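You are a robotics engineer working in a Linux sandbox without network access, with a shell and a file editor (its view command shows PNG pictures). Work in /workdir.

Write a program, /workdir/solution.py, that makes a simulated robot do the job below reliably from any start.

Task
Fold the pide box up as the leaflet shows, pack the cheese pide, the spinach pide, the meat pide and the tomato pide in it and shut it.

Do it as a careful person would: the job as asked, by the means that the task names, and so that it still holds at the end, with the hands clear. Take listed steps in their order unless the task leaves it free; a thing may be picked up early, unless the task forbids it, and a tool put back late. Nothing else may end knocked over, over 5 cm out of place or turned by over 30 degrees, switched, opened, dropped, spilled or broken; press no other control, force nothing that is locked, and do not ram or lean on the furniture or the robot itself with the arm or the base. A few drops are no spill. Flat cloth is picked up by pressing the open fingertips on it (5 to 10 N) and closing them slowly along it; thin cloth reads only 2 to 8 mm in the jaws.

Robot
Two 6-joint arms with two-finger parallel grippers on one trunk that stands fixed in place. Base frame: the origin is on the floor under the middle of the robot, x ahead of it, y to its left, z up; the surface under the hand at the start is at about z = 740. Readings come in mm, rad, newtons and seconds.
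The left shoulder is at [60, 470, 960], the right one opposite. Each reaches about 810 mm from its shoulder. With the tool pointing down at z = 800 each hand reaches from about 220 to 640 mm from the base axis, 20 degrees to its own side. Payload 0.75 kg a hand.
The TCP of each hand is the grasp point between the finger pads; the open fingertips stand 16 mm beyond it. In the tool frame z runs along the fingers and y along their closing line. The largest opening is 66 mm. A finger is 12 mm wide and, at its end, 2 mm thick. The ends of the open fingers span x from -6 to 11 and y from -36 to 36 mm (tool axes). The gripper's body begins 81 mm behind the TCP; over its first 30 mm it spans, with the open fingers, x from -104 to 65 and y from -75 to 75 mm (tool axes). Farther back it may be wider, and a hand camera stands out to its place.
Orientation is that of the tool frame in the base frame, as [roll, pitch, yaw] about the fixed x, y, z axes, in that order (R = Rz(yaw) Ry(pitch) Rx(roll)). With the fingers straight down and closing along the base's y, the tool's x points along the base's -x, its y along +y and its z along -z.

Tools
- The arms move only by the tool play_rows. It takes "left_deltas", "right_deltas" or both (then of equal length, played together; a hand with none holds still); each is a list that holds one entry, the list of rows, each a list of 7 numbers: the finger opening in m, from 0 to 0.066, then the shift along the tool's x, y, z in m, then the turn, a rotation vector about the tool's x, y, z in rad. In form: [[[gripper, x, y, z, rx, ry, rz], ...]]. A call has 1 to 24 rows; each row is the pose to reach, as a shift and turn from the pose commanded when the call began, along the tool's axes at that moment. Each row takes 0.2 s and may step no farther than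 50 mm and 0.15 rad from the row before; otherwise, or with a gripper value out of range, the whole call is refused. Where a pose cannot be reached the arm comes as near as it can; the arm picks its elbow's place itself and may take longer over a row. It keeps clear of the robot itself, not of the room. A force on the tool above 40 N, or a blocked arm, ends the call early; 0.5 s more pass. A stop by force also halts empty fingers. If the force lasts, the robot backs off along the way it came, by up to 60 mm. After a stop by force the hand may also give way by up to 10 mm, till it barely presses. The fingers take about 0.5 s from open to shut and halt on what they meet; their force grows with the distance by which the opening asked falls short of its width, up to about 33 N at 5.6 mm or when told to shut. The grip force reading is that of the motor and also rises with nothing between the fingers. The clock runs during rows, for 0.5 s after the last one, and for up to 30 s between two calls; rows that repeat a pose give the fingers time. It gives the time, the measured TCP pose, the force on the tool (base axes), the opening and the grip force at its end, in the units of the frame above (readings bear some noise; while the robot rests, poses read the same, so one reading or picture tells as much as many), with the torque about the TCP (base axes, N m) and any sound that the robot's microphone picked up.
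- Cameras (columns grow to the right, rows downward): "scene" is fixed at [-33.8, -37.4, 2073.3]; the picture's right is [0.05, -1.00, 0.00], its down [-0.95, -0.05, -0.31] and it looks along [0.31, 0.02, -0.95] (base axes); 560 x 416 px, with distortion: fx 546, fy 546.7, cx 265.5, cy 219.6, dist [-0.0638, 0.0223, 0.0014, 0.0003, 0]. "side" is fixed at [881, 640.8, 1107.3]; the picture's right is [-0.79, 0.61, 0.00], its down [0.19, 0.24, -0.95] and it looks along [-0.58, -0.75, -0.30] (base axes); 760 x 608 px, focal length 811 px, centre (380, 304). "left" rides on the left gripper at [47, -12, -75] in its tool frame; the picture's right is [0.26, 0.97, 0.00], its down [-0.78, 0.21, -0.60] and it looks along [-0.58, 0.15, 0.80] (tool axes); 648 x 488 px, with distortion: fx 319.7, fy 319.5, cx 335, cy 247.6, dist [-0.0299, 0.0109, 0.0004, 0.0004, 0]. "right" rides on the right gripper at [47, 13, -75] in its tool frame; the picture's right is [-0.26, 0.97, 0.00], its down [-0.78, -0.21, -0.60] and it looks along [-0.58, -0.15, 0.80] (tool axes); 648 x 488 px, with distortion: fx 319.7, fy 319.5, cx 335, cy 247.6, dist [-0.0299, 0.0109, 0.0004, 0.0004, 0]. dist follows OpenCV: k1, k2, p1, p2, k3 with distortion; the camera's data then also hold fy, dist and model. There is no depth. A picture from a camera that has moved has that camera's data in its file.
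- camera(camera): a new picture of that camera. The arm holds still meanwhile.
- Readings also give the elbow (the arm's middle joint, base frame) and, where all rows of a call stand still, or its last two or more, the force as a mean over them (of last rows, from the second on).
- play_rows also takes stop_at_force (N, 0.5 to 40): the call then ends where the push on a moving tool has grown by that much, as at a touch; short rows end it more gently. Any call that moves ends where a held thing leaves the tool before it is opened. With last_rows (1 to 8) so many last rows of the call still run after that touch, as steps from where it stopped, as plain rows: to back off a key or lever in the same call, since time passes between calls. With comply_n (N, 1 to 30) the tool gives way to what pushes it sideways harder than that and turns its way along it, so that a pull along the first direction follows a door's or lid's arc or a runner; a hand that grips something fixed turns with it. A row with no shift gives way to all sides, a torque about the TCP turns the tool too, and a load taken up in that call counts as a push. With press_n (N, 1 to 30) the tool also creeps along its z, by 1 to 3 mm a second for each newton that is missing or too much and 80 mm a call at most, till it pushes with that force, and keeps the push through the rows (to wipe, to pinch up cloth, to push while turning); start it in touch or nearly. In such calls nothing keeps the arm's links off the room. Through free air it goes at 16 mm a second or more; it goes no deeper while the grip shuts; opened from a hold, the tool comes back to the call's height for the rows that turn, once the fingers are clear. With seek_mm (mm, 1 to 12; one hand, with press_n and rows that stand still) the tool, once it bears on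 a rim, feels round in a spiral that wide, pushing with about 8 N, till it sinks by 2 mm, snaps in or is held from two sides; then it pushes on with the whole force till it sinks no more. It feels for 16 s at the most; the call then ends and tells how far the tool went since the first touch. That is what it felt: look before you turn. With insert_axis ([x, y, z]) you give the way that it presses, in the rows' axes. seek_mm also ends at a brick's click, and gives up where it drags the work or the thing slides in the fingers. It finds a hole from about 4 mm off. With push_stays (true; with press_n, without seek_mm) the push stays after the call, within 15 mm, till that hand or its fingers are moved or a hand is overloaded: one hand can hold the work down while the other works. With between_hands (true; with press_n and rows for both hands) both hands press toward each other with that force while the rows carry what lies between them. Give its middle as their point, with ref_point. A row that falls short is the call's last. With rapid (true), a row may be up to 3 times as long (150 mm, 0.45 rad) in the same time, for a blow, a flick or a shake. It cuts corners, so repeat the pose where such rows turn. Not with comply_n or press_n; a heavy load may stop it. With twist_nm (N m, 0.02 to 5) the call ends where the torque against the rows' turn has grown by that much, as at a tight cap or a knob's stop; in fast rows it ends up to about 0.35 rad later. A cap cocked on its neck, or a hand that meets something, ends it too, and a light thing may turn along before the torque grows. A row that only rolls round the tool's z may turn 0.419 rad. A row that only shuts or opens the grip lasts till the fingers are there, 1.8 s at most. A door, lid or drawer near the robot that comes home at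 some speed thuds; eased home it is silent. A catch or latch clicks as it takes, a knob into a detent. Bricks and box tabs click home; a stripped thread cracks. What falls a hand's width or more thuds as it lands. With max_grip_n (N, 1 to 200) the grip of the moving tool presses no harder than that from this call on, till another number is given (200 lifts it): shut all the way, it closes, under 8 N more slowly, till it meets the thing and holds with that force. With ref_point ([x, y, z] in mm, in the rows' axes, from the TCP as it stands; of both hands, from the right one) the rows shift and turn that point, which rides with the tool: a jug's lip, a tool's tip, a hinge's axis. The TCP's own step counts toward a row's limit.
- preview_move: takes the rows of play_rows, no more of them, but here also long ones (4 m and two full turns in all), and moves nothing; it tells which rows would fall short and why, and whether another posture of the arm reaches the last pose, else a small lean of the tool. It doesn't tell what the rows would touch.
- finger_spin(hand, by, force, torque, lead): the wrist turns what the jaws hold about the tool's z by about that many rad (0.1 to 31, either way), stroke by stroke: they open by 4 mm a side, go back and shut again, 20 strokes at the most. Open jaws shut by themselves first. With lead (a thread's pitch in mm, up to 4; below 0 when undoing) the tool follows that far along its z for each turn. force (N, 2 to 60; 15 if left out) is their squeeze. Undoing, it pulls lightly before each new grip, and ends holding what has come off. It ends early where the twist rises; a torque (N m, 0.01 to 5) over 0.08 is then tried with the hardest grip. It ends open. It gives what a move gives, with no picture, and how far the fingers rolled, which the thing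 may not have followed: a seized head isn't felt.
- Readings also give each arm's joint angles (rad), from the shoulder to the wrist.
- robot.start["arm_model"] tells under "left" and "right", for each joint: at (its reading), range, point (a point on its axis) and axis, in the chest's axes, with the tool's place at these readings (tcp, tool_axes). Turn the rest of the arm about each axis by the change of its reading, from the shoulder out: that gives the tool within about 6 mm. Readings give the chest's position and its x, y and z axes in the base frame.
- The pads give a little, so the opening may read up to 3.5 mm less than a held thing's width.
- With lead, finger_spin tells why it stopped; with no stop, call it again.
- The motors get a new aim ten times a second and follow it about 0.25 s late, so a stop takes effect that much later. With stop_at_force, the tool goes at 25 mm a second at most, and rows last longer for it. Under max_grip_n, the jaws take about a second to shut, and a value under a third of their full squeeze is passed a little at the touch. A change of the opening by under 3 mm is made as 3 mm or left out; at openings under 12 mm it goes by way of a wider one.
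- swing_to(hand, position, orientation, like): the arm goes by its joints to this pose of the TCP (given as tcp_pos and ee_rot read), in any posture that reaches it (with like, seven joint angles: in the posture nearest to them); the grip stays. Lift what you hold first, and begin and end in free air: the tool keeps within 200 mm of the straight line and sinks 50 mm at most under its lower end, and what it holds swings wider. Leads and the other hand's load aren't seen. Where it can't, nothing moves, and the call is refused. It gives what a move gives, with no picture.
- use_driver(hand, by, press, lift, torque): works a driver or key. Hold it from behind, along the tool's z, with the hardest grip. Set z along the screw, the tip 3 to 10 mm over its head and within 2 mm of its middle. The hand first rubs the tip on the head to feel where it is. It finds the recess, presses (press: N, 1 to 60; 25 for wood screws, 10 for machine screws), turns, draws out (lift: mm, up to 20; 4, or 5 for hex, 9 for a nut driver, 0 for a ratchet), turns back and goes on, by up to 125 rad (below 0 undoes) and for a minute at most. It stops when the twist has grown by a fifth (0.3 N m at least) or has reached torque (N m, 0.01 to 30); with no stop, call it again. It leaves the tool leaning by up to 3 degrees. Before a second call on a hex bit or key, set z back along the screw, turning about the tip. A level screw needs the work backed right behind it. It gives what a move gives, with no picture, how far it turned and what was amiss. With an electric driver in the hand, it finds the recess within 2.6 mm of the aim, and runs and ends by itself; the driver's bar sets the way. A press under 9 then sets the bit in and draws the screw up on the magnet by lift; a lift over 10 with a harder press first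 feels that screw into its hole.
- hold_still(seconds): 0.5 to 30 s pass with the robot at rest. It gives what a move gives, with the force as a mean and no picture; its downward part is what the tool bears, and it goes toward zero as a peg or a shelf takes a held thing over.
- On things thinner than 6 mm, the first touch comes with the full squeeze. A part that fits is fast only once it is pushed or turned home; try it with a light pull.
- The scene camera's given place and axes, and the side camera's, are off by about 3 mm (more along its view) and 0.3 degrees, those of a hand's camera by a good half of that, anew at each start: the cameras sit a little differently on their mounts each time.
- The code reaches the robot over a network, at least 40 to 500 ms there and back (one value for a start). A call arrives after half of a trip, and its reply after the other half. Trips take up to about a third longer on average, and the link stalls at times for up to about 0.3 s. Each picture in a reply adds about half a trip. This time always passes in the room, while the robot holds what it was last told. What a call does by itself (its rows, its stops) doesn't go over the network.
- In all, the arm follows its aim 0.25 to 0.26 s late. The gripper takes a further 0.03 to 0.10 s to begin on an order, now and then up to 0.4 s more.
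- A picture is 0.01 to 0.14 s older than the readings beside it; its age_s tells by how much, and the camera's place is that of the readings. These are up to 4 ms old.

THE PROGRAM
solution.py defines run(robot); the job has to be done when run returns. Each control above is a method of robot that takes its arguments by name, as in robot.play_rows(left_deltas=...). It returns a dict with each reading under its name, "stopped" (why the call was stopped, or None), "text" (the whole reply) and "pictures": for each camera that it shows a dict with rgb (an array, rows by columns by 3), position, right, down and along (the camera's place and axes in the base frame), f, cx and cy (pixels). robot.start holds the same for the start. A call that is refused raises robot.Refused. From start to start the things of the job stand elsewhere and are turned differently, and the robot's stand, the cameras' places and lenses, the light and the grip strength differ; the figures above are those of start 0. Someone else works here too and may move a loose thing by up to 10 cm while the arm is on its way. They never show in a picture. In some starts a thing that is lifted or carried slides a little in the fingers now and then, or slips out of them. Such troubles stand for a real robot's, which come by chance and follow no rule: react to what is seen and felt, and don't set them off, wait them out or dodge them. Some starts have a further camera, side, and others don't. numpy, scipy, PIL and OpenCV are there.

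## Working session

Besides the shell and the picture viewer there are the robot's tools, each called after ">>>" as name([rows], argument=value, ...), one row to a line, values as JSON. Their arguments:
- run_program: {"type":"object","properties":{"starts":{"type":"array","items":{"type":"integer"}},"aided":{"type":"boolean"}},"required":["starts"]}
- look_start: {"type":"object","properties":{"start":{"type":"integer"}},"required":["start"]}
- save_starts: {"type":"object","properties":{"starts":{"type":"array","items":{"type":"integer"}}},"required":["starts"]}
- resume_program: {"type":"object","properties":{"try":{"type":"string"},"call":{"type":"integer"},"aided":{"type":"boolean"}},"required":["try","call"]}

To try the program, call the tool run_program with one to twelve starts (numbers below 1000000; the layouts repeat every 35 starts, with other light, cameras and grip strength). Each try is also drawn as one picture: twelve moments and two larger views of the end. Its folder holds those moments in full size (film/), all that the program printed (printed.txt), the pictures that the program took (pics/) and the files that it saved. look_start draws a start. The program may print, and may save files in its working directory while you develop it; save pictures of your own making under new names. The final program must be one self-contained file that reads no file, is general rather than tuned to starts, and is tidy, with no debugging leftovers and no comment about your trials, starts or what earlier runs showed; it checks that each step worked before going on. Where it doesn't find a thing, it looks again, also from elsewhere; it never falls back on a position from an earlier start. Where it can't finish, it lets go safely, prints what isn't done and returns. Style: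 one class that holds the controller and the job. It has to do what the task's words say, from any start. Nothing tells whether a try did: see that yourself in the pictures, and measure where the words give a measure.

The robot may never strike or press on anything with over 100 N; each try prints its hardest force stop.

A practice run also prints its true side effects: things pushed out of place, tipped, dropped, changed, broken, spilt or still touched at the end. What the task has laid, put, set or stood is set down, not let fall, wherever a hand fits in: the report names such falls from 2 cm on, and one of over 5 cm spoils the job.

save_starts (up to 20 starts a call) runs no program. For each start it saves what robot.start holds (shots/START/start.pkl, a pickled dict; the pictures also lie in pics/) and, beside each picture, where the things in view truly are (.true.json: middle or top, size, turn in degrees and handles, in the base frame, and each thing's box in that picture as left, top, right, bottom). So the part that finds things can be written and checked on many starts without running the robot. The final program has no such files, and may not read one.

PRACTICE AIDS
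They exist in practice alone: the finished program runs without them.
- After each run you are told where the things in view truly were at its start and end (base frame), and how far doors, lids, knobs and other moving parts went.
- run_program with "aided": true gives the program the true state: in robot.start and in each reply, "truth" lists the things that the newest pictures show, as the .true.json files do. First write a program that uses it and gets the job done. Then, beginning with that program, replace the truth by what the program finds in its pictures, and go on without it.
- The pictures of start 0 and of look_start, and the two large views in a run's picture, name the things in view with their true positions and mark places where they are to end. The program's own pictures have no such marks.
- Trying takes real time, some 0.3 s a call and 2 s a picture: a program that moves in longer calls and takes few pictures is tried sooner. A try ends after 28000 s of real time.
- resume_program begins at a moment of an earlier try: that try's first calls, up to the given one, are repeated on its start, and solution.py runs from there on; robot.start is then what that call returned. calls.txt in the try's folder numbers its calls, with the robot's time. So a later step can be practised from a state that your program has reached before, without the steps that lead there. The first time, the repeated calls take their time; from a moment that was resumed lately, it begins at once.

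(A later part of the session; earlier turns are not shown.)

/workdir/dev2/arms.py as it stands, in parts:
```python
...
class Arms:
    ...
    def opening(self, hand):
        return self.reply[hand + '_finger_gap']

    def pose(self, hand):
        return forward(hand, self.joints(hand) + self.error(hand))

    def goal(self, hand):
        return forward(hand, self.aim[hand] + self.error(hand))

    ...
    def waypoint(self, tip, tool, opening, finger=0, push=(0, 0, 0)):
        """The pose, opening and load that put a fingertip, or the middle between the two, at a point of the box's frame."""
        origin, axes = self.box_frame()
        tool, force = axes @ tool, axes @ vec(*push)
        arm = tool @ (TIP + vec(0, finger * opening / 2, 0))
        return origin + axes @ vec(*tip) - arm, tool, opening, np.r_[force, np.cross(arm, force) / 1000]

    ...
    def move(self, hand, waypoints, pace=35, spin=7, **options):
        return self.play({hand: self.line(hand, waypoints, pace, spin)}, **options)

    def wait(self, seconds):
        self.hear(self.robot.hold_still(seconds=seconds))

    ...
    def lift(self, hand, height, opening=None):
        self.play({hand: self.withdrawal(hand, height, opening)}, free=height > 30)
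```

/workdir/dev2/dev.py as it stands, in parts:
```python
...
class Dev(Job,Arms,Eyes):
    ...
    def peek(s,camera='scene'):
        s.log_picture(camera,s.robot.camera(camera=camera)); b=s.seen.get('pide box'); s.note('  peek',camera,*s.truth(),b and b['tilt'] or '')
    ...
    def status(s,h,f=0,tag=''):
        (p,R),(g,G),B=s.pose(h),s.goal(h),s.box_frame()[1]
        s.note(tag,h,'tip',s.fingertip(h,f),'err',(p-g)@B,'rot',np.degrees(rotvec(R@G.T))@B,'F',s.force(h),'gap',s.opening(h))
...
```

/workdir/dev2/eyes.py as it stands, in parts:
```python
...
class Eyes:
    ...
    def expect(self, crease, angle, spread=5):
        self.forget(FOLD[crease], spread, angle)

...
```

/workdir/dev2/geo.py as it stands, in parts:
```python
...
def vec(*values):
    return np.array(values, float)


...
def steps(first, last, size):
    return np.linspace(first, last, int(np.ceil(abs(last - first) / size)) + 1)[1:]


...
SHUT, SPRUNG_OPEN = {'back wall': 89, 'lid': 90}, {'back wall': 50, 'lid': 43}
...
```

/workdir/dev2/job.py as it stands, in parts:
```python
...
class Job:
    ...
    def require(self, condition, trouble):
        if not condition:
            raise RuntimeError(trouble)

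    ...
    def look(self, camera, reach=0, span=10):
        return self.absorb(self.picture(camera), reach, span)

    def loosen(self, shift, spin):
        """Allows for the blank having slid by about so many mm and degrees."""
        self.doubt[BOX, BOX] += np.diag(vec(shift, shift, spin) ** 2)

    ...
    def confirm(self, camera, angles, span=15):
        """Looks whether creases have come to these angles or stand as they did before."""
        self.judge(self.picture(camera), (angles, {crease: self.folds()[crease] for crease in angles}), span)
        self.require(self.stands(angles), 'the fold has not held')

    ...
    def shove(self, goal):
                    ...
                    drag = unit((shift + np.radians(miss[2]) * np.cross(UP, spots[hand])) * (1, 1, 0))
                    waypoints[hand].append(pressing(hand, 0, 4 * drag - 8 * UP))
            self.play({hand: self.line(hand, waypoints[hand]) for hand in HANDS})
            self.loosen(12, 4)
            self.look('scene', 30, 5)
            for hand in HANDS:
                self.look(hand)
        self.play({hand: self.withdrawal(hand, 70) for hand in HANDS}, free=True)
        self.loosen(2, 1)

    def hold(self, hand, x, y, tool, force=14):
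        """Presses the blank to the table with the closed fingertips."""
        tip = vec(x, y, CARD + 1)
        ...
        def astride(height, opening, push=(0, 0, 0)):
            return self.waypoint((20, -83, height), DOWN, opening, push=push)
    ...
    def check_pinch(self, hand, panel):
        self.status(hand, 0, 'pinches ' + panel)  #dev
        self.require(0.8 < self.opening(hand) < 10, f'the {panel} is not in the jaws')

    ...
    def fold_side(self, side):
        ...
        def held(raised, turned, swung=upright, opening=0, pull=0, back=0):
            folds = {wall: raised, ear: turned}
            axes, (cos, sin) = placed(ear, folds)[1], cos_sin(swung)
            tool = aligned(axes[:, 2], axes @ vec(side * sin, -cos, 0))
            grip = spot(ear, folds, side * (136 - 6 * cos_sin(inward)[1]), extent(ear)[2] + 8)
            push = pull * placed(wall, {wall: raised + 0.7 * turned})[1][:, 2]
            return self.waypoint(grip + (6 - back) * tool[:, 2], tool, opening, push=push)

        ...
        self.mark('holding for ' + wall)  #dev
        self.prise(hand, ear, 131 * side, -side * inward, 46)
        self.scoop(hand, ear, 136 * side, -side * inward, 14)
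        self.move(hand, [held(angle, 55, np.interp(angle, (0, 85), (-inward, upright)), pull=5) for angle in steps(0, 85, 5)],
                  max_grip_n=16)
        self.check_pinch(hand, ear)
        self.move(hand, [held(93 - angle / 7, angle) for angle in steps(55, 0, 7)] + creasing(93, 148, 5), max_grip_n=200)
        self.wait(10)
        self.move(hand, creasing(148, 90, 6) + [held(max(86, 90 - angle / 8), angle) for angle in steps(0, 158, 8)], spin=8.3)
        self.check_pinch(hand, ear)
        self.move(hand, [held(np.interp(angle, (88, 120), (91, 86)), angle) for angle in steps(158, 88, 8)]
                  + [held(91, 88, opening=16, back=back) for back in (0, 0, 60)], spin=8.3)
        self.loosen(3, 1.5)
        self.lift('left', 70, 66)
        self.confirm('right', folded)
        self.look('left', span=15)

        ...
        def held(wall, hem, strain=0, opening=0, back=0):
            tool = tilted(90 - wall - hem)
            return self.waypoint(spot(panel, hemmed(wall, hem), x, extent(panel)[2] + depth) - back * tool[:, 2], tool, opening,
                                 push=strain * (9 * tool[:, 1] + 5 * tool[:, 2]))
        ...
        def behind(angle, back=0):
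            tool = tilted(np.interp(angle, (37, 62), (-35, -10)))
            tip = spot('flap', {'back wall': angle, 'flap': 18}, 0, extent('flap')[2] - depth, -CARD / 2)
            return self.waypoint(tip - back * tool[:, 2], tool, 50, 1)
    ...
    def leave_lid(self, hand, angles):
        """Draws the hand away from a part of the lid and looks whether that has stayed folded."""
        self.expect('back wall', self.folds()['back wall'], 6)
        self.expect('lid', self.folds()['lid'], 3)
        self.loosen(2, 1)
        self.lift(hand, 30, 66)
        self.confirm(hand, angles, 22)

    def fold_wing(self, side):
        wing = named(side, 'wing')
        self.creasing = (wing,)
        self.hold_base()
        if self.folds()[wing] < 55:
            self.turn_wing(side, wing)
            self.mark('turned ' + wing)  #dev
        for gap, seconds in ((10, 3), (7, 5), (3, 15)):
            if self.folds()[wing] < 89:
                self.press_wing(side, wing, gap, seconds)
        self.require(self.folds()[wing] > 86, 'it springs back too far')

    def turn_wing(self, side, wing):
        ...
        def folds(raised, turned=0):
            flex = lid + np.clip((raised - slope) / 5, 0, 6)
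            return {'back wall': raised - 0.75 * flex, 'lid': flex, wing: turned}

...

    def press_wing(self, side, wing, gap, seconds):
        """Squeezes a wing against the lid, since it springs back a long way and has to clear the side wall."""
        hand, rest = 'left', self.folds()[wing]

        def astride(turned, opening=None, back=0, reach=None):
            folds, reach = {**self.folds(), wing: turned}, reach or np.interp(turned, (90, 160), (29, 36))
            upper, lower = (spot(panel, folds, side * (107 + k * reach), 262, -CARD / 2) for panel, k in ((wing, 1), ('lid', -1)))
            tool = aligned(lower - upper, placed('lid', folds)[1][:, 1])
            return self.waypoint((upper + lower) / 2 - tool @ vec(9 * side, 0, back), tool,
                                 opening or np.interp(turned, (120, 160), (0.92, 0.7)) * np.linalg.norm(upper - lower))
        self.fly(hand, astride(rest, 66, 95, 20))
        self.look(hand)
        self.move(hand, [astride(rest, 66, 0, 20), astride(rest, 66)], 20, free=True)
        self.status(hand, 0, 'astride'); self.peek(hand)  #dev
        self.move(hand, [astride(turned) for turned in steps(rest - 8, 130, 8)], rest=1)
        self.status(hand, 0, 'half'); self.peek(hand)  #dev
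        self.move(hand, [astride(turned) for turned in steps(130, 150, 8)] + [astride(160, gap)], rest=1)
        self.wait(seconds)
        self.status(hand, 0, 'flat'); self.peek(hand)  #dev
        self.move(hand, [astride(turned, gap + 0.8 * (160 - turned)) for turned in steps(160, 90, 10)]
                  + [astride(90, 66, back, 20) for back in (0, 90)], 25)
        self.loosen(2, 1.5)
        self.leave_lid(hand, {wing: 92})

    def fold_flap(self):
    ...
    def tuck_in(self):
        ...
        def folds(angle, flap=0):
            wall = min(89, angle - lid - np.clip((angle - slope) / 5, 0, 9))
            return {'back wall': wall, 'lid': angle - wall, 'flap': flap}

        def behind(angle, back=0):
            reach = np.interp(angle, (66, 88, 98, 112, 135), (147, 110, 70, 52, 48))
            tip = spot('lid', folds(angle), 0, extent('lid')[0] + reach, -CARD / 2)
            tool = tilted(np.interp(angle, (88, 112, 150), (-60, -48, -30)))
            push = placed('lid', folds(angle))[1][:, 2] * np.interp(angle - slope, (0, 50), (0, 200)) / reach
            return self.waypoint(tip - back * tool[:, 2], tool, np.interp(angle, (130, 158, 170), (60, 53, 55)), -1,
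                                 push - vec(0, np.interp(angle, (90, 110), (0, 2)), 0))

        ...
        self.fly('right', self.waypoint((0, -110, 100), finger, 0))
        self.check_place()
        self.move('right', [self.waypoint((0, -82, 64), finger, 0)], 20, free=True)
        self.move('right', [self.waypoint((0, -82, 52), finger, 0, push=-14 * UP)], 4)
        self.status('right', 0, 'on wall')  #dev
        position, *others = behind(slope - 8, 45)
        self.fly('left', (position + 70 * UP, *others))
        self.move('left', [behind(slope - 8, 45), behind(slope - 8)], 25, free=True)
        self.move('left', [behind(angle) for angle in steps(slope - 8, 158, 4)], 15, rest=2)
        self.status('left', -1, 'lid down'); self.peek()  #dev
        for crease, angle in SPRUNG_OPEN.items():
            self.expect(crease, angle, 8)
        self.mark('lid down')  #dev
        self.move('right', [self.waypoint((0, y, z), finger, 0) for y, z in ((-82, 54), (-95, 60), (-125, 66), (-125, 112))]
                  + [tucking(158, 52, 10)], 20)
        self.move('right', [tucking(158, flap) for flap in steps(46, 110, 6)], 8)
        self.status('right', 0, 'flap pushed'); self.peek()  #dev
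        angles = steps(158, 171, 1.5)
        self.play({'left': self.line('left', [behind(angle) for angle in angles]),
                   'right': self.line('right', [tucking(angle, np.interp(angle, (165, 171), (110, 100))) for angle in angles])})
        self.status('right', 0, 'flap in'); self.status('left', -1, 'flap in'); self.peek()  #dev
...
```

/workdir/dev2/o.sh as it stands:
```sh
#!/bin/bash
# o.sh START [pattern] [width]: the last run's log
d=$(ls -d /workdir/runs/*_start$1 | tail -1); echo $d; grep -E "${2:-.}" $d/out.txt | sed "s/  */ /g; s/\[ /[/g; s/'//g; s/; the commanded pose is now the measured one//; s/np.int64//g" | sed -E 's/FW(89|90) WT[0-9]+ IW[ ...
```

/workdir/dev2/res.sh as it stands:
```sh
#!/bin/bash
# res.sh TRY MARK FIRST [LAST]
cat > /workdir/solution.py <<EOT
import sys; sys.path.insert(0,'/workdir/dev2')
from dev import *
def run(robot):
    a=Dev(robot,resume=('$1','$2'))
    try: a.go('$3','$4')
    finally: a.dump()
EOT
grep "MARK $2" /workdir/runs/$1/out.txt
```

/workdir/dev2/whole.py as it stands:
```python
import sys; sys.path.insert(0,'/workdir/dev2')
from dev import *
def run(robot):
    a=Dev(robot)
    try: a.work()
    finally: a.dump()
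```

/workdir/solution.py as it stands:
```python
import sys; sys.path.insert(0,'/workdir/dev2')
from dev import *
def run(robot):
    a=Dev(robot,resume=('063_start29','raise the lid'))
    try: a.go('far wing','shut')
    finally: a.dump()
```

```bash
cd /workdir/dev2; python - <<'EOF'
s=open('job.py').read()
s=s.replace('''        for gap, seconds in ((10, 3), (7, 5), (3, 15)):
            if self.folds()[wing] < 89:
                self.press_wing(side, wing, gap, seconds)
        self.require(self.folds()[wing] > 86, 'it springs back too far')
''','''        self.press_wing(side, wing)
''')
s=s.replace("def press_wing(self, side, wing, gap, seconds):","def press_wing(self, side, wing):")
s=s.replace('''            return self.waypoint((upper + lower) / 2 - tool @ vec(9 * side, 0, back), tool,
                                 opening or np.interp(turned, (120, 160), (0.92, 0.7)) * np.linalg.norm(upper - lower))
''','''            return self.waypoint((upper + lower) / 2 - tool @ vec(7 * side, 0, back), tool,
                                 np.linalg.norm(upper - lower) - 2 if opening is None else opening)
''')
s=s.replace("np.interp(turned, (90, 160), (29, 36))","np.interp(turned, (80, 130), (29, 34))")
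s=s.replace('''        self.status(hand, 0, 'astride'); self.peek(hand)  #dev
        self.move(hand, [astride(turned) for turned in steps(rest - 8, 130, 8)], rest=1)
        self.status(hand, 0, 'half'); self.peek(hand)  #dev
        self.move(hand, [astride(turned) for turned in steps(130, 150, 8)] + [astride(160, gap)], rest=1)
        self.wait(seconds)
        self.status(hand, 0, 'flat'); self.peek(hand)  #dev
        self.move(hand, [astride(turned, gap + 0.8 * (160 - turned)) for turned in steps(160, 90, 10)]
                  + [astride(90, 66, back, 20) for back in (0, 90)], 25)
        self.loosen(2, 1.5)
        self.leave_lid(hand, {wing: 92})
''','''        self.move(hand, [astride(turned) for turned in steps(rest - 8, 160, 8)] + [astride(170, 0)], rest=1)
        self.status(hand, 0, 'flat'); self.peek(hand)  #dev
        self.require(3.5 < self.opening(hand) < 9, 'it has not come down on the lid')
        self.move(hand, [astride(turned, 0.8 * (175 - turned)) for turned in steps(170, 90, 10)]
                  + [astride(90, 66, back, 20) for back in (0, 90)], 25)
        self.loosen(0, 2.5)
        self.leave_lid(hand, {wing: 96})
''')
s=s.replace('''        self.loosen(2, 1)
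        self.lift(hand, 30, 66)
        self.confirm(hand, angles, 22)
''','''        self.loosen(1.5, 1)
        self.lift(hand, 30, 66)
        self.confirm(hand, angles, 22)
        self.look('scene', span=7)
''')
s=s.replace('''        self.move('left', [behind(angle) for angle in steps(slope - 8, 158, 4)], 15, rest=2)
        self.status('left', -1, 'lid down'); self.peek()  #dev
        for crease, angle in SPRUNG_OPEN.items():
            self.expect(crease, angle, 8)
''','''        for first, last in ((slope - 8, 142), (142, 158)):
            self.move('left', [behind(angle) for angle in steps(first, last, 4)], 15, rest=1)
            self.status('left', -1, 'lid down'); self.peek()  #dev
            self.require(self.pose('left')[0][2] - self.goal('left')[0][2] < 9, 'a wing has caught on a wall')
        for crease, angle in SPRUNG_OPEN.items():
            self.expect(crease, angle, 8)
''')
open('job.py','w').write(s)
EOF
./res.sh 063_start29 'raise the lid' 'far wing' 'fold the flap'
```

```text
[226 442s] MARK raise the lid 226
```

>>> resume_program(try="063_start29", call=226, aided=true)

```text
start 29: the program ran to its end; ended at 548 s after 50 calls; force stops 0; side effects: none; picture: runs/067_start29/film.png
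truly, at the start (base frame, mm): pide box middle [402.0, -2.0, 741.0], turned 18.0 degrees; cheese pide middle [594.0, 255.0, 763.0], turned -82.0 degrees; pide box inside top [401.0, 0.0, 743.0], turned 18.0 degrees; spinach pide middle [608.0, 102.0, 762.0], turned -87.0 degrees; meat pide middle [621.0, -52.0, 762.0], turned -83.0 degrees; tomato pide middle [635.0, -205.0, 763.0], turned -88.0 degrees; pide box inner wall middle [452.0, -159.0, 741.0], turned to -0.0 degrees (shut 90.0, open 0.0); pide box wall top middle [444.0, -134.0, 741.0], turned to -0.0 degrees (shut 90.0, open 0.0); pide box front wall middle [435.0, -108.0, 741.0], turned to -0.0 degrees (shut 90.0, open 0.0); pide box left front ear middle [307.0, -150.0, 741.0], turned to -0.0 degrees (shut 90.0, open 0.0); pide box right front ear middle [565.0, -68.0, 741.0], turned to -0.0 degrees (shut 90.0, open 0.0); pide box left side middle [273.0, -43.0, 741.0], turned to 0.0 degrees (shut 90.0, open 0.0); pide box lid middle [336.0, 204.0, 741.0], turned to 0.0 degrees (shut 90.0, open 0.0); pide box back wall middle [368.0, 104.0, 741.0], turned to -0.0 degrees (shut 90.0, open 0.0); pide box left lid wing middle [216.0, 169.0, 741.0], turned to 0.0 degrees (shut 90.0, open 0.0); pide box left back ear middle [239.0, 62.0, 741.0], turned to 0.0 degrees (shut 90.0, open 0.0)
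truly, at the end (base frame, mm): pide box middle [331.0, -16.0, 741.0], turned -2.0 degrees; cheese pide middle [594.0, 255.0, 763.0], turned -82.0 degrees; pide box inside top [331.0, -15.0, 743.0], turned -2.0 degrees; spinach pide middle [608.0, 102.0, 762.0], turned -87.0 degrees; meat pide middle [621.0, -52.0, 762.0], turned -83.0 degrees; tomato pide middle [635.0, -205.0, 763.0], turned -88.0 degrees; pide box wall top middle [328.0, -100.0, 790.0], turned to 77.8 degrees (shut 90.0, open 0.0); pide box lid flap middle [341.0, 229.0, 897.0], turned to 55.4 degrees (shut 90.0, open 0.0); pide box inner wall middle [328.0, -96.0, 767.0], turned to 101.2 degrees (shut 90.0, open 0.0); pide box front wall middle [328.0, -103.0, 766.0], turned to 89.5 degrees (shut 90.0, open 0.0); pide box left side middle [219.0, -12.0, 766.0], turned to 89.4 degrees (shut 90.0, open 0.0); pide box right side middle [443.0, -21.0, 766.0], turned to 88.6 degrees (shut 90.0, open 0.0); pide box back wall middle [335.0, 89.0, 757.0], turned to 38.7 degrees (shut 90.0, open 0.0); pide box left back ear middle [250.0, 72.0, 766.0], turned to 85.2 degrees (shut 90.0, open 0.0); pide box right back ear middle [420.0, 66.0, 766.0], turned to 84.2 degrees (shut 90.0, open 0.0); pide box lid middle [338.0, 169.0, 825.0], turned to 1.9 degrees (shut 90.0, open 0.0)
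truly, parts that move: pide box inner wall turns from 90 (shut) to 0 (open) degrees: -0 at the start, -0 to 101.2 on the way, 101.2 at the end; pide box wall top turns from 90 (shut) to 0 (open) degrees: -0 at the start, -0 to 78 on the way, 77.8 at the end; pide box front wall turns from 90 (shut) to 0 (open) degrees: -0 at the start, -0 to 89.5 on the way, 89.5 at the end; pide box left front ear turns from 90 (shut) to 0 (open) degrees: -0 at the start, -0 to 89.6 on the way, 89.6 at the end; pide box right front ear turns from 90 (shut) to 0 (open) degrees: -0 at the start, -0 to 89.6 on the way, 89.6 at the end; pide box left side turns from 90 (shut) to 0 (open) degrees: 0 at the start, 0 to 89.5 on the way, 89.4 at the end; pide box lid turns from 90 (shut) to 0 (open) degrees: 0 at the start, 0 to 5.4 on the way, 1.9 at the end; pide box back wall turns from 90 (shut) to 0 (open) degrees: -0 at the start, -0 to 62.5 on the way, 38.7 at the end
The box is folded, packed and shut.
```

```bash
cd /workdir/dev2; ./o.sh 29 . 200 | grep -v -E "CHECK|settle|swept"
```

```text
/workdir/runs/067_start29
[228 445s] see left ok 47/8 tip [123.1 232.8 178.3] moved [-0.8 0.3 1.1] box [331.6 -14.5 -0.4] err [3.3 1.9 0.4] BW41 LID2 FLAP20 nbe87 fbe83 | true BW40 FLAP22 nbe86 fbe84
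[230 449s] pinches far wing left tip [138.6 164.7 154.4] err [2.6 1.7 -2.6] rot [-0.2 0.3 0.1] F [2.5 -0.8 1.4] gap 2.2
[232 458s] pinches far wing left tip [90.3 173.1 154.3] err [0.2 -1. 0.6] rot [-1.1 0.4 0.5] F [0.6 -2. 0.1] gap 2.9
[235 463s] judge [(196), (52)]
[235 463s] see left ok 178/1 tip [120.3 195. 210.7] moved [0.7 0.1 -0. ] box [331.3 -14.7 -0.4] err [3.1 0.9 -0.1] BW39 LID2 FLAP20 nbe88 fbe83 fw67 | true BW40 nbe85 fbe84 fw68
[236 463s] see scene ok 273/5 box [331.2 -13.6 -0.3] err [2.9 2. -0. ] BW41 FLAP20 nbe87 fbe83 fw67 | true BW40 nbe85 fbe84 fw68
[236 463s] MARK turned far wing 236
[238 470s] see left ok 121/0 tip [106.2 291.2 177. ] moved [-0.7 -0. -1.4] box [331.2 -13.7 -0.3] err [2.9 1.6 0.1] BW41 FLAP20 nbe87 fbe83 fw67 | true BW40 FLAP16 nbe85 fbe84 fw68
[240 477s] flat left tip [83.7 220.9 119.4] err [3.2 3.3 1.4] rot [-0.1 -0.1 0.6] F [4.1 -0.1 -0.4] gap 4.7
[241 477s] peek left [326.1 -13.7 1.3] BW42 FLAP12 fw172 
[244 482s] judge [(87), (-20)]
[244 482s] see left ok 105/19 tip [115.1 280.5 207.2] moved [11.5 -3.3 -1.1] box [331.8 -15.3 2.3] err [5.8 -1.7 1.1] BW43 LID-4 FLAP20 nbe87 fbe83 fw95 | true BW40 FLAP16 nbe86 fbe84 fw93
[245 482s] see scene ok 306/5 box [330. -12.4 2.1] err [4. 1.3 0.8] BW44 LID-5 FLAP20 nfe88 nbe86 fbe83 fw95 | true BW40 FLAP16 nbe86 fbe84 fw93
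[245 482s] MARK fold the far wing 245
[247 494s] lost command left [10.8 5.7 -4.2 -1. 4.5 14.2]
[248 494s] see left ok 92/0 tip [-122.8 237.9 178.3] moved [-0.2 -0.2 0.7] box [329.9 -12.8 2. ] err [3.9 0.9 0.7] BW43 LID-4 FLAP20 nfe88 nbe85 fbe83 fw95 | true BW40 nbe86 fbe84
[249 496s] lost command left [-1.2 -22.5 0.4 19.4 11.4 -27.1]
[250 498s] pinches near wing left tip [-138.7 161.6 153.8] err [-2.5 -1.1 -3.5] rot [-0.1 0.3 -0.3] F [-2.3 2.1 3.2] gap 2.2
[252 507s] pinches near wing left tip [-88.6 171.8 153.3] err [1.4 -2.3 -1.1] rot [-0.7 -0.3 -0.8] F [-1. 1.3 -1.4] gap 5.4
[255 512s] judge [(228), (155)]
[255 512s] see left ok 210/1 tip [-131.5 191.1 228.6] moved [-2.8 -2.5 0.7] box [330.2 -12.8 1.2] err [3.2 0.8 0.3] BW43 FLAP20 nfe88 nbe85 nw61 fbe83 fw95 | true BW41 FLAP-2 nbe86 nw61 fbe85
[256 512s] see scene ok 263/6 box [330.4 -12.4 1.3] err [3.4 1.2 0.4] BW43 FLAP20 nfe88 nbe85 nw61 fbe83 fw95 | true BW41 FLAP-2 nbe86 nw61 fbe85
[256 512s] MARK turned near wing 256
[258 517s] see left ok 283/6 tip [-108.9 283.2 183.6] moved [-1.2 0.6 -0.9] box [330.2 -12.7 1.3] err [3.1 1. 0.2] BW40 LID3 FLAP20 nfe88 nbe83 nw61 fbe83 fw95 | true BW41 FLAP-2 nbe86 nw61 fbe85
[260 524s] flat left tip [-84.3 214.1 118.2] err [-3.8 -0.1 -3.5] rot [-0.4 0.6 -0.3] F [-1.6 -1.5 -0.6] gap 3.6
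[261 524s] peek left [331.3 -16.1 -2.1] BW43 nbe86 nw172 
[264 529s] judge [(301), (282)]
[264 529s] see left ok 281/0 tip [-124. 273.9 213.4] moved [-20.6 -4.2 -0.1] box [333.1 -15.4 -2.2] err [1.5 0.5 0. ] BW40 LID3 FLAP20 nfe88 nbe83 nw89 fbe83 fw95 | true BW41 nbe86 nw91 fbe85
[265 529s] see scene ok 372/4 box [334. -15.5 -2.1] err [2.4 0.5 0.2] BW40 LID3 FLAP20 nfe88 nbe83 nw89 fbe83 fw95 | true BW41 nbe86 nw91 fbe85
[265 529s] MARK fold the near wing 265
[266 533s] lost command left [10.3 7.2 13.8 -8.9 -7.8 19.5]
[267 533s] see left ok 101/3 tip [-0.1 293. 220.5] moved [-1. -0.2 0.1] box [333.9 -15.5 -2.2] err [2.6 0.4 -0. ] BW40 LID2 FLAP20 nfe88 nbe83 nw88 fbe83 fw94 | true BW41 nbe86 fbe85
[269 536s] pinches flap left tip [0.5 253.1 161.1] err [0.5 -0.4 0.1] rot [0.1 0. 0.1] F [2.7 -0.3 0.3] gap 2.2
[270 540s] pinches flap left tip [0.2 256.6 116.9] err [0.2 -0.7 2.4] rot [0.4 0.1 0.2] F [-3.6 6.2 2.8] gap 2.2
[273 544s] judge [(72), (-57)]
[273 544s] see left ok 52/0 tip [0.6 231.1 242.5] moved [-0.6 1. -0. ] box [333.6 -16.2 -2.4] err [2.3 -0.1 -0.1] BW39 LID2 FLAP55 nfe88 nbe83 nw88 fbe83 fw94 | true BW39 LID2 FLAP55 nbe85 fbe84
[274 544s] see scene ok 391/4 box [333.8 -15.9 -2.3] err [2.4 0.2 -0. ] BW38 LID2 FLAP55 nfe88 nbe83 nw88 fbe83 fw94 | true BW39 LID2 FLAP55 nbe85 fbe84
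[276 548s] see right BAD 43/30 tip [-3.1 0.2 93.2] moved [0.3 -0.6 -0.5] box [334. -15.7 -2.2] err [2.8 0.9 0. ] BW39 LID2 FLAP55 nfe88 nbe83 nw88 fbe83 fw94 | true BW39 LID2 FLAP55 nbe85 fbe84
[276 548s] MARK fold the flap 276
[276 548s] MARK end 276
```

View /workdir/runs/067_start29/fit_276_right.jpg

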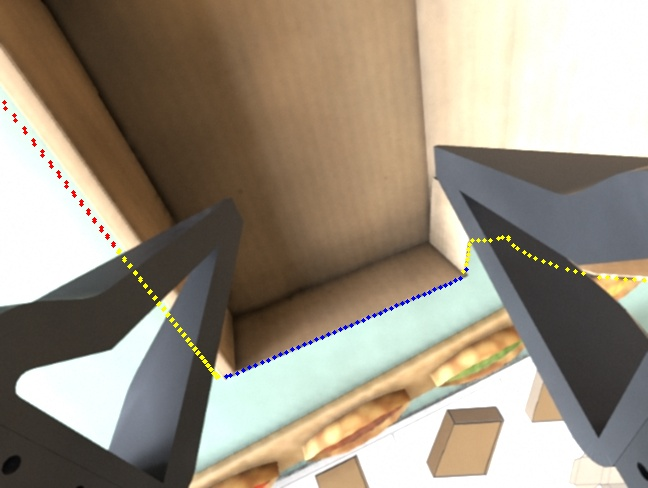

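```bash
cd /workdir/dev2; sed -n 200,275p eyes.py
```

```text
        shifts = np.stack(np.meshgrid(*[np.arange(-int(reach / cell), int(reach / cell) + 1)] * 2), -1).reshape(-1, 2)
        best = (-np.inf, None)
        for angle in np.r_[0, steps(0, spin, 1.5), steps(0, -spin, 1.5)]:
            cells = [np.clip(np.rint((rim - origin + k * outward) @ about('z', angle).T / cell)[::2, :2].astype(int)
                             + half + shifts[:, None], 0, 2 * half) @ [1, 2 * half + 1] for k in (-3 * cell, 3 * cell)]
            score = (card.take(cells[0]) * table.take(cells[1]) - 0.5 * table.take(cells[0])).sum(1)
            score -= 0.002 * (np.linalg.norm(shifts, axis=1) * cell + 3 * abs(angle))
            best = max(best, (score.max(), (*shifts[score.argmax()] * cell, angle)), key=lambda found: found[0])
        state = self.state.copy()
        state[BOX] += best[1]
        return state

    def fit(self, picture, state, span):
        """Fits the blank's outline to a picture. Gives state, covariance, and how many edge points were found and missed."""
        camera, cardness = picture['camera'], self.cardness(picture)
        for span in [s for s in (32, 22, 15, 10, 7) if s <= span] + [5, 3]:
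            panel, point, pixels, normal, depth = self.skyline(picture, state)
            offsets = np.arange(-span - 3, span + 3.1, 0.5)
            cuts = pixels[:, None] + offsets[:, None] * normal[:, None]
            warmth, kind = sample(picture['warmth'], cuts, np.nan), sample(cardness, cuts)
            border = (kind[:, :-12] > 0.4) & (kind[:, 12:] < -0.4)
            shift, height = peak_of(np.where(border, np.nan_to_num(warmth[:, 4:-8] - warmth[:, 8:-4]), 0), offsets[6:-6])
            seen = height > 0.05

            def predict(trial):
                shifts, turns = self.panel_frames(trial)
                points = shifts[panel[seen]] + np.einsum('nij,nj->ni', turns[panel[seen]], point[seen])
                return (project(picture, self.view(picture, trial), points) * normal[seen]).sum(1)
            parts = [MOUNT[camera], BOX] + ([OFFSET[camera], DRIFT[camera]] if camera in HANDS else [])
            predict.parts = [i for part in parts for i in range(STATES)[part]] + list(FOLD.values())
            noise = np.hypot(0.5, 0.3 * picture['f'] / depth[seen])
            state, doubt, misfit = self.refine(state, predict, ((pixels * normal).sum(1) + shift)[seen], noise, span - 3)
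        found = np.zeros(len(panel), bool)
        found[seen] = np.abs(misfit) < 2.5 * noise
        inside, outside = (sample(cardness, pixels + k * normal) for k in (-4, 4))
        behind = at_height(picture, self.view(picture, state), pixels + 4 * normal, TABLE)[:, 0]
        bare = (behind > BARE_TABLE[0]) & (behind < BARE_TABLE[1])
        missed = ~found & ((inside < -0.6) | ((inside > 0.6) & (outside > 0.6) & bare))
        self.debug = pixels, found, missed, misfit  #dev
        return state, doubt, found.sum(), missed.sum()

    def filling(self, picture, kind, pixels):
        """1 where pixels have the colour of this pide's filling, -1 where they have another strong colour, else 0."""
        self.cardness(picture)
        colour = np.stack([sample(picture[layer], pixels) for layer in ('warmth', 'yellowness')], -1) - self.cast[picture['camera']]
        hue = np.degrees(np.arctan2(colour[..., 1], colour[..., 0]))
        strong = np.interp(np.linalg.norm(colour, axis=-1), (0.33, 0.45), (0, 1)) * sample(np.float32(picture['light'] > 0), pixels)
        baked = (strong > 0.9) & (np.abs(hue - CRUST_HUE) < 10)
        if baked.sum() > 50:
            hue += CRUST_HUE - np.median(hue[baked])
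        return np.float32(np.interp(hue, FILLINGS[kind], (-1, 1, 1, -1)) * strong)

    def match_filling(self, picture, kind, middle, half, cell, floor, yaws):
        """Likeness, place and turn of the spot in a rectangle that looks most like this pide lying on that floor."""
        margin = int(PIDE_SIZE[0] / 2 / cell) + 1
        x, y = (np.arange(-int(size / cell) - margin, int(size / cell) + margin + 1) * cell for size in half)
        grid = np.stack(np.meshgrid(middle[0] + x, middle[1] + y, floor + FILLING_SIZE[2]), -1)[:, :, 0]
        vote = self.filling(picture, kind, project(picture, self.view(picture), grid))
        local = np.stack(np.meshgrid(*[np.arange(-margin, margin + 1) * cell] * 2), -1)
        best = (-np.inf,)
        for yaw in yaws:
            along = local @ about('z', yaw)[:2, 1::-1]
            core, whole = (np.clip(0.5 + (1 - np.linalg.norm(along / (size[:2] / 2), axis=2)) * size[1] / 2 / cell, 0, 1)
                           for size in (FILLING_SIZE, PIDE_SIZE))
            likeness = cv2.matchTemplate(vote, np.float32(core / core.sum() - (whole - core) / (whole - core).sum()), cv2.TM_CCORR) / 2
            row, column = np.unravel_index(likeness.argmax(), likeness.shape)
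            best = max(best, (likeness[row, column], *grid[row + margin, column + margin, :2], yaw))
        return best[0], vec(*best[1:])

    def spot_pide(self, picture, kind, middle, half, floor):
        """Likeness, place and turn of a pide within a rectangle."""
        _, place = self.match_filling(picture, kind, middle, half, 3, floor, range(-90, 90, 10))
        return self.match_filling(picture, kind, place, (8, 8), 1, floor, place[2] + np.arange(-7, 8))
```

```bash
cd /workdir/dev2; python - <<'EOF'
s=open('job.py').read()
s=s.replace('''[astride(170, 0)], rest=1)
        self.status(hand, 0, 'flat'); self.peek(hand)  #dev
        self.require(3.5 < self.opening(hand) < 9, 'it has not come down on the lid')
''','''[astride(170, 0)], rest=4)
        self.check_pinch(hand, wing)
''')
s=s.replace('''                  spin=8.3)
        self.check_pinch(hand, wing)
        self.move(hand, [held(np.interp(turned, (72, 136), (slope + 4, 55)), turned, 50) for turned in steps(136, 72, 8)]
                  + [held(slope + 4, 72, 50, 18, back) for back in (0, 0, 60)], 25, 8.3, max_grip_n=200)
        self.leave_lid(hand, {wing: 70})''','''                  spin=8.3)
        self.move(hand, [held(55, 144, 52)], rest=3, max_grip_n=200)
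        self.check_pinch(hand, wing)
        self.move(hand, [held(np.interp(turned, (76, 144), (slope + 4, 55)), turned, 52) for turned in steps(144, 76, 8)]
                  + [held(slope + 4, 76, 52, 18, back) for back in (0, 0, 60)], 25, 8.3)
        self.leave_lid(hand, {wing: 73})''')
s=s.replace("self.leave_lid(hand, {wing: 96})","self.leave_lid(hand, {wing: 95})")
open('job.py','w').write(s)
EOF
grep -n "held(55, 144" job.py; cp whole.py ../solution.py; python dry.py 1 2>&1 | tail -5
```

```text
553:        self.move(hand, [held(55, 144, 52)], rest=3, max_grip_n=200)
[199 520s]    CHECK left reach 0.69 line [26, 35, 815, 779, 759]
[210 549s]    grip right 34.2 2.6000000000000023 -7.299999999999997 556.6930289884835
[228 590s]    grip right 20.0 0.0 -9.333333333333334 519.1098969158026
The box is folded, packed and shut.
time 675.9999999999995 calls 260
```

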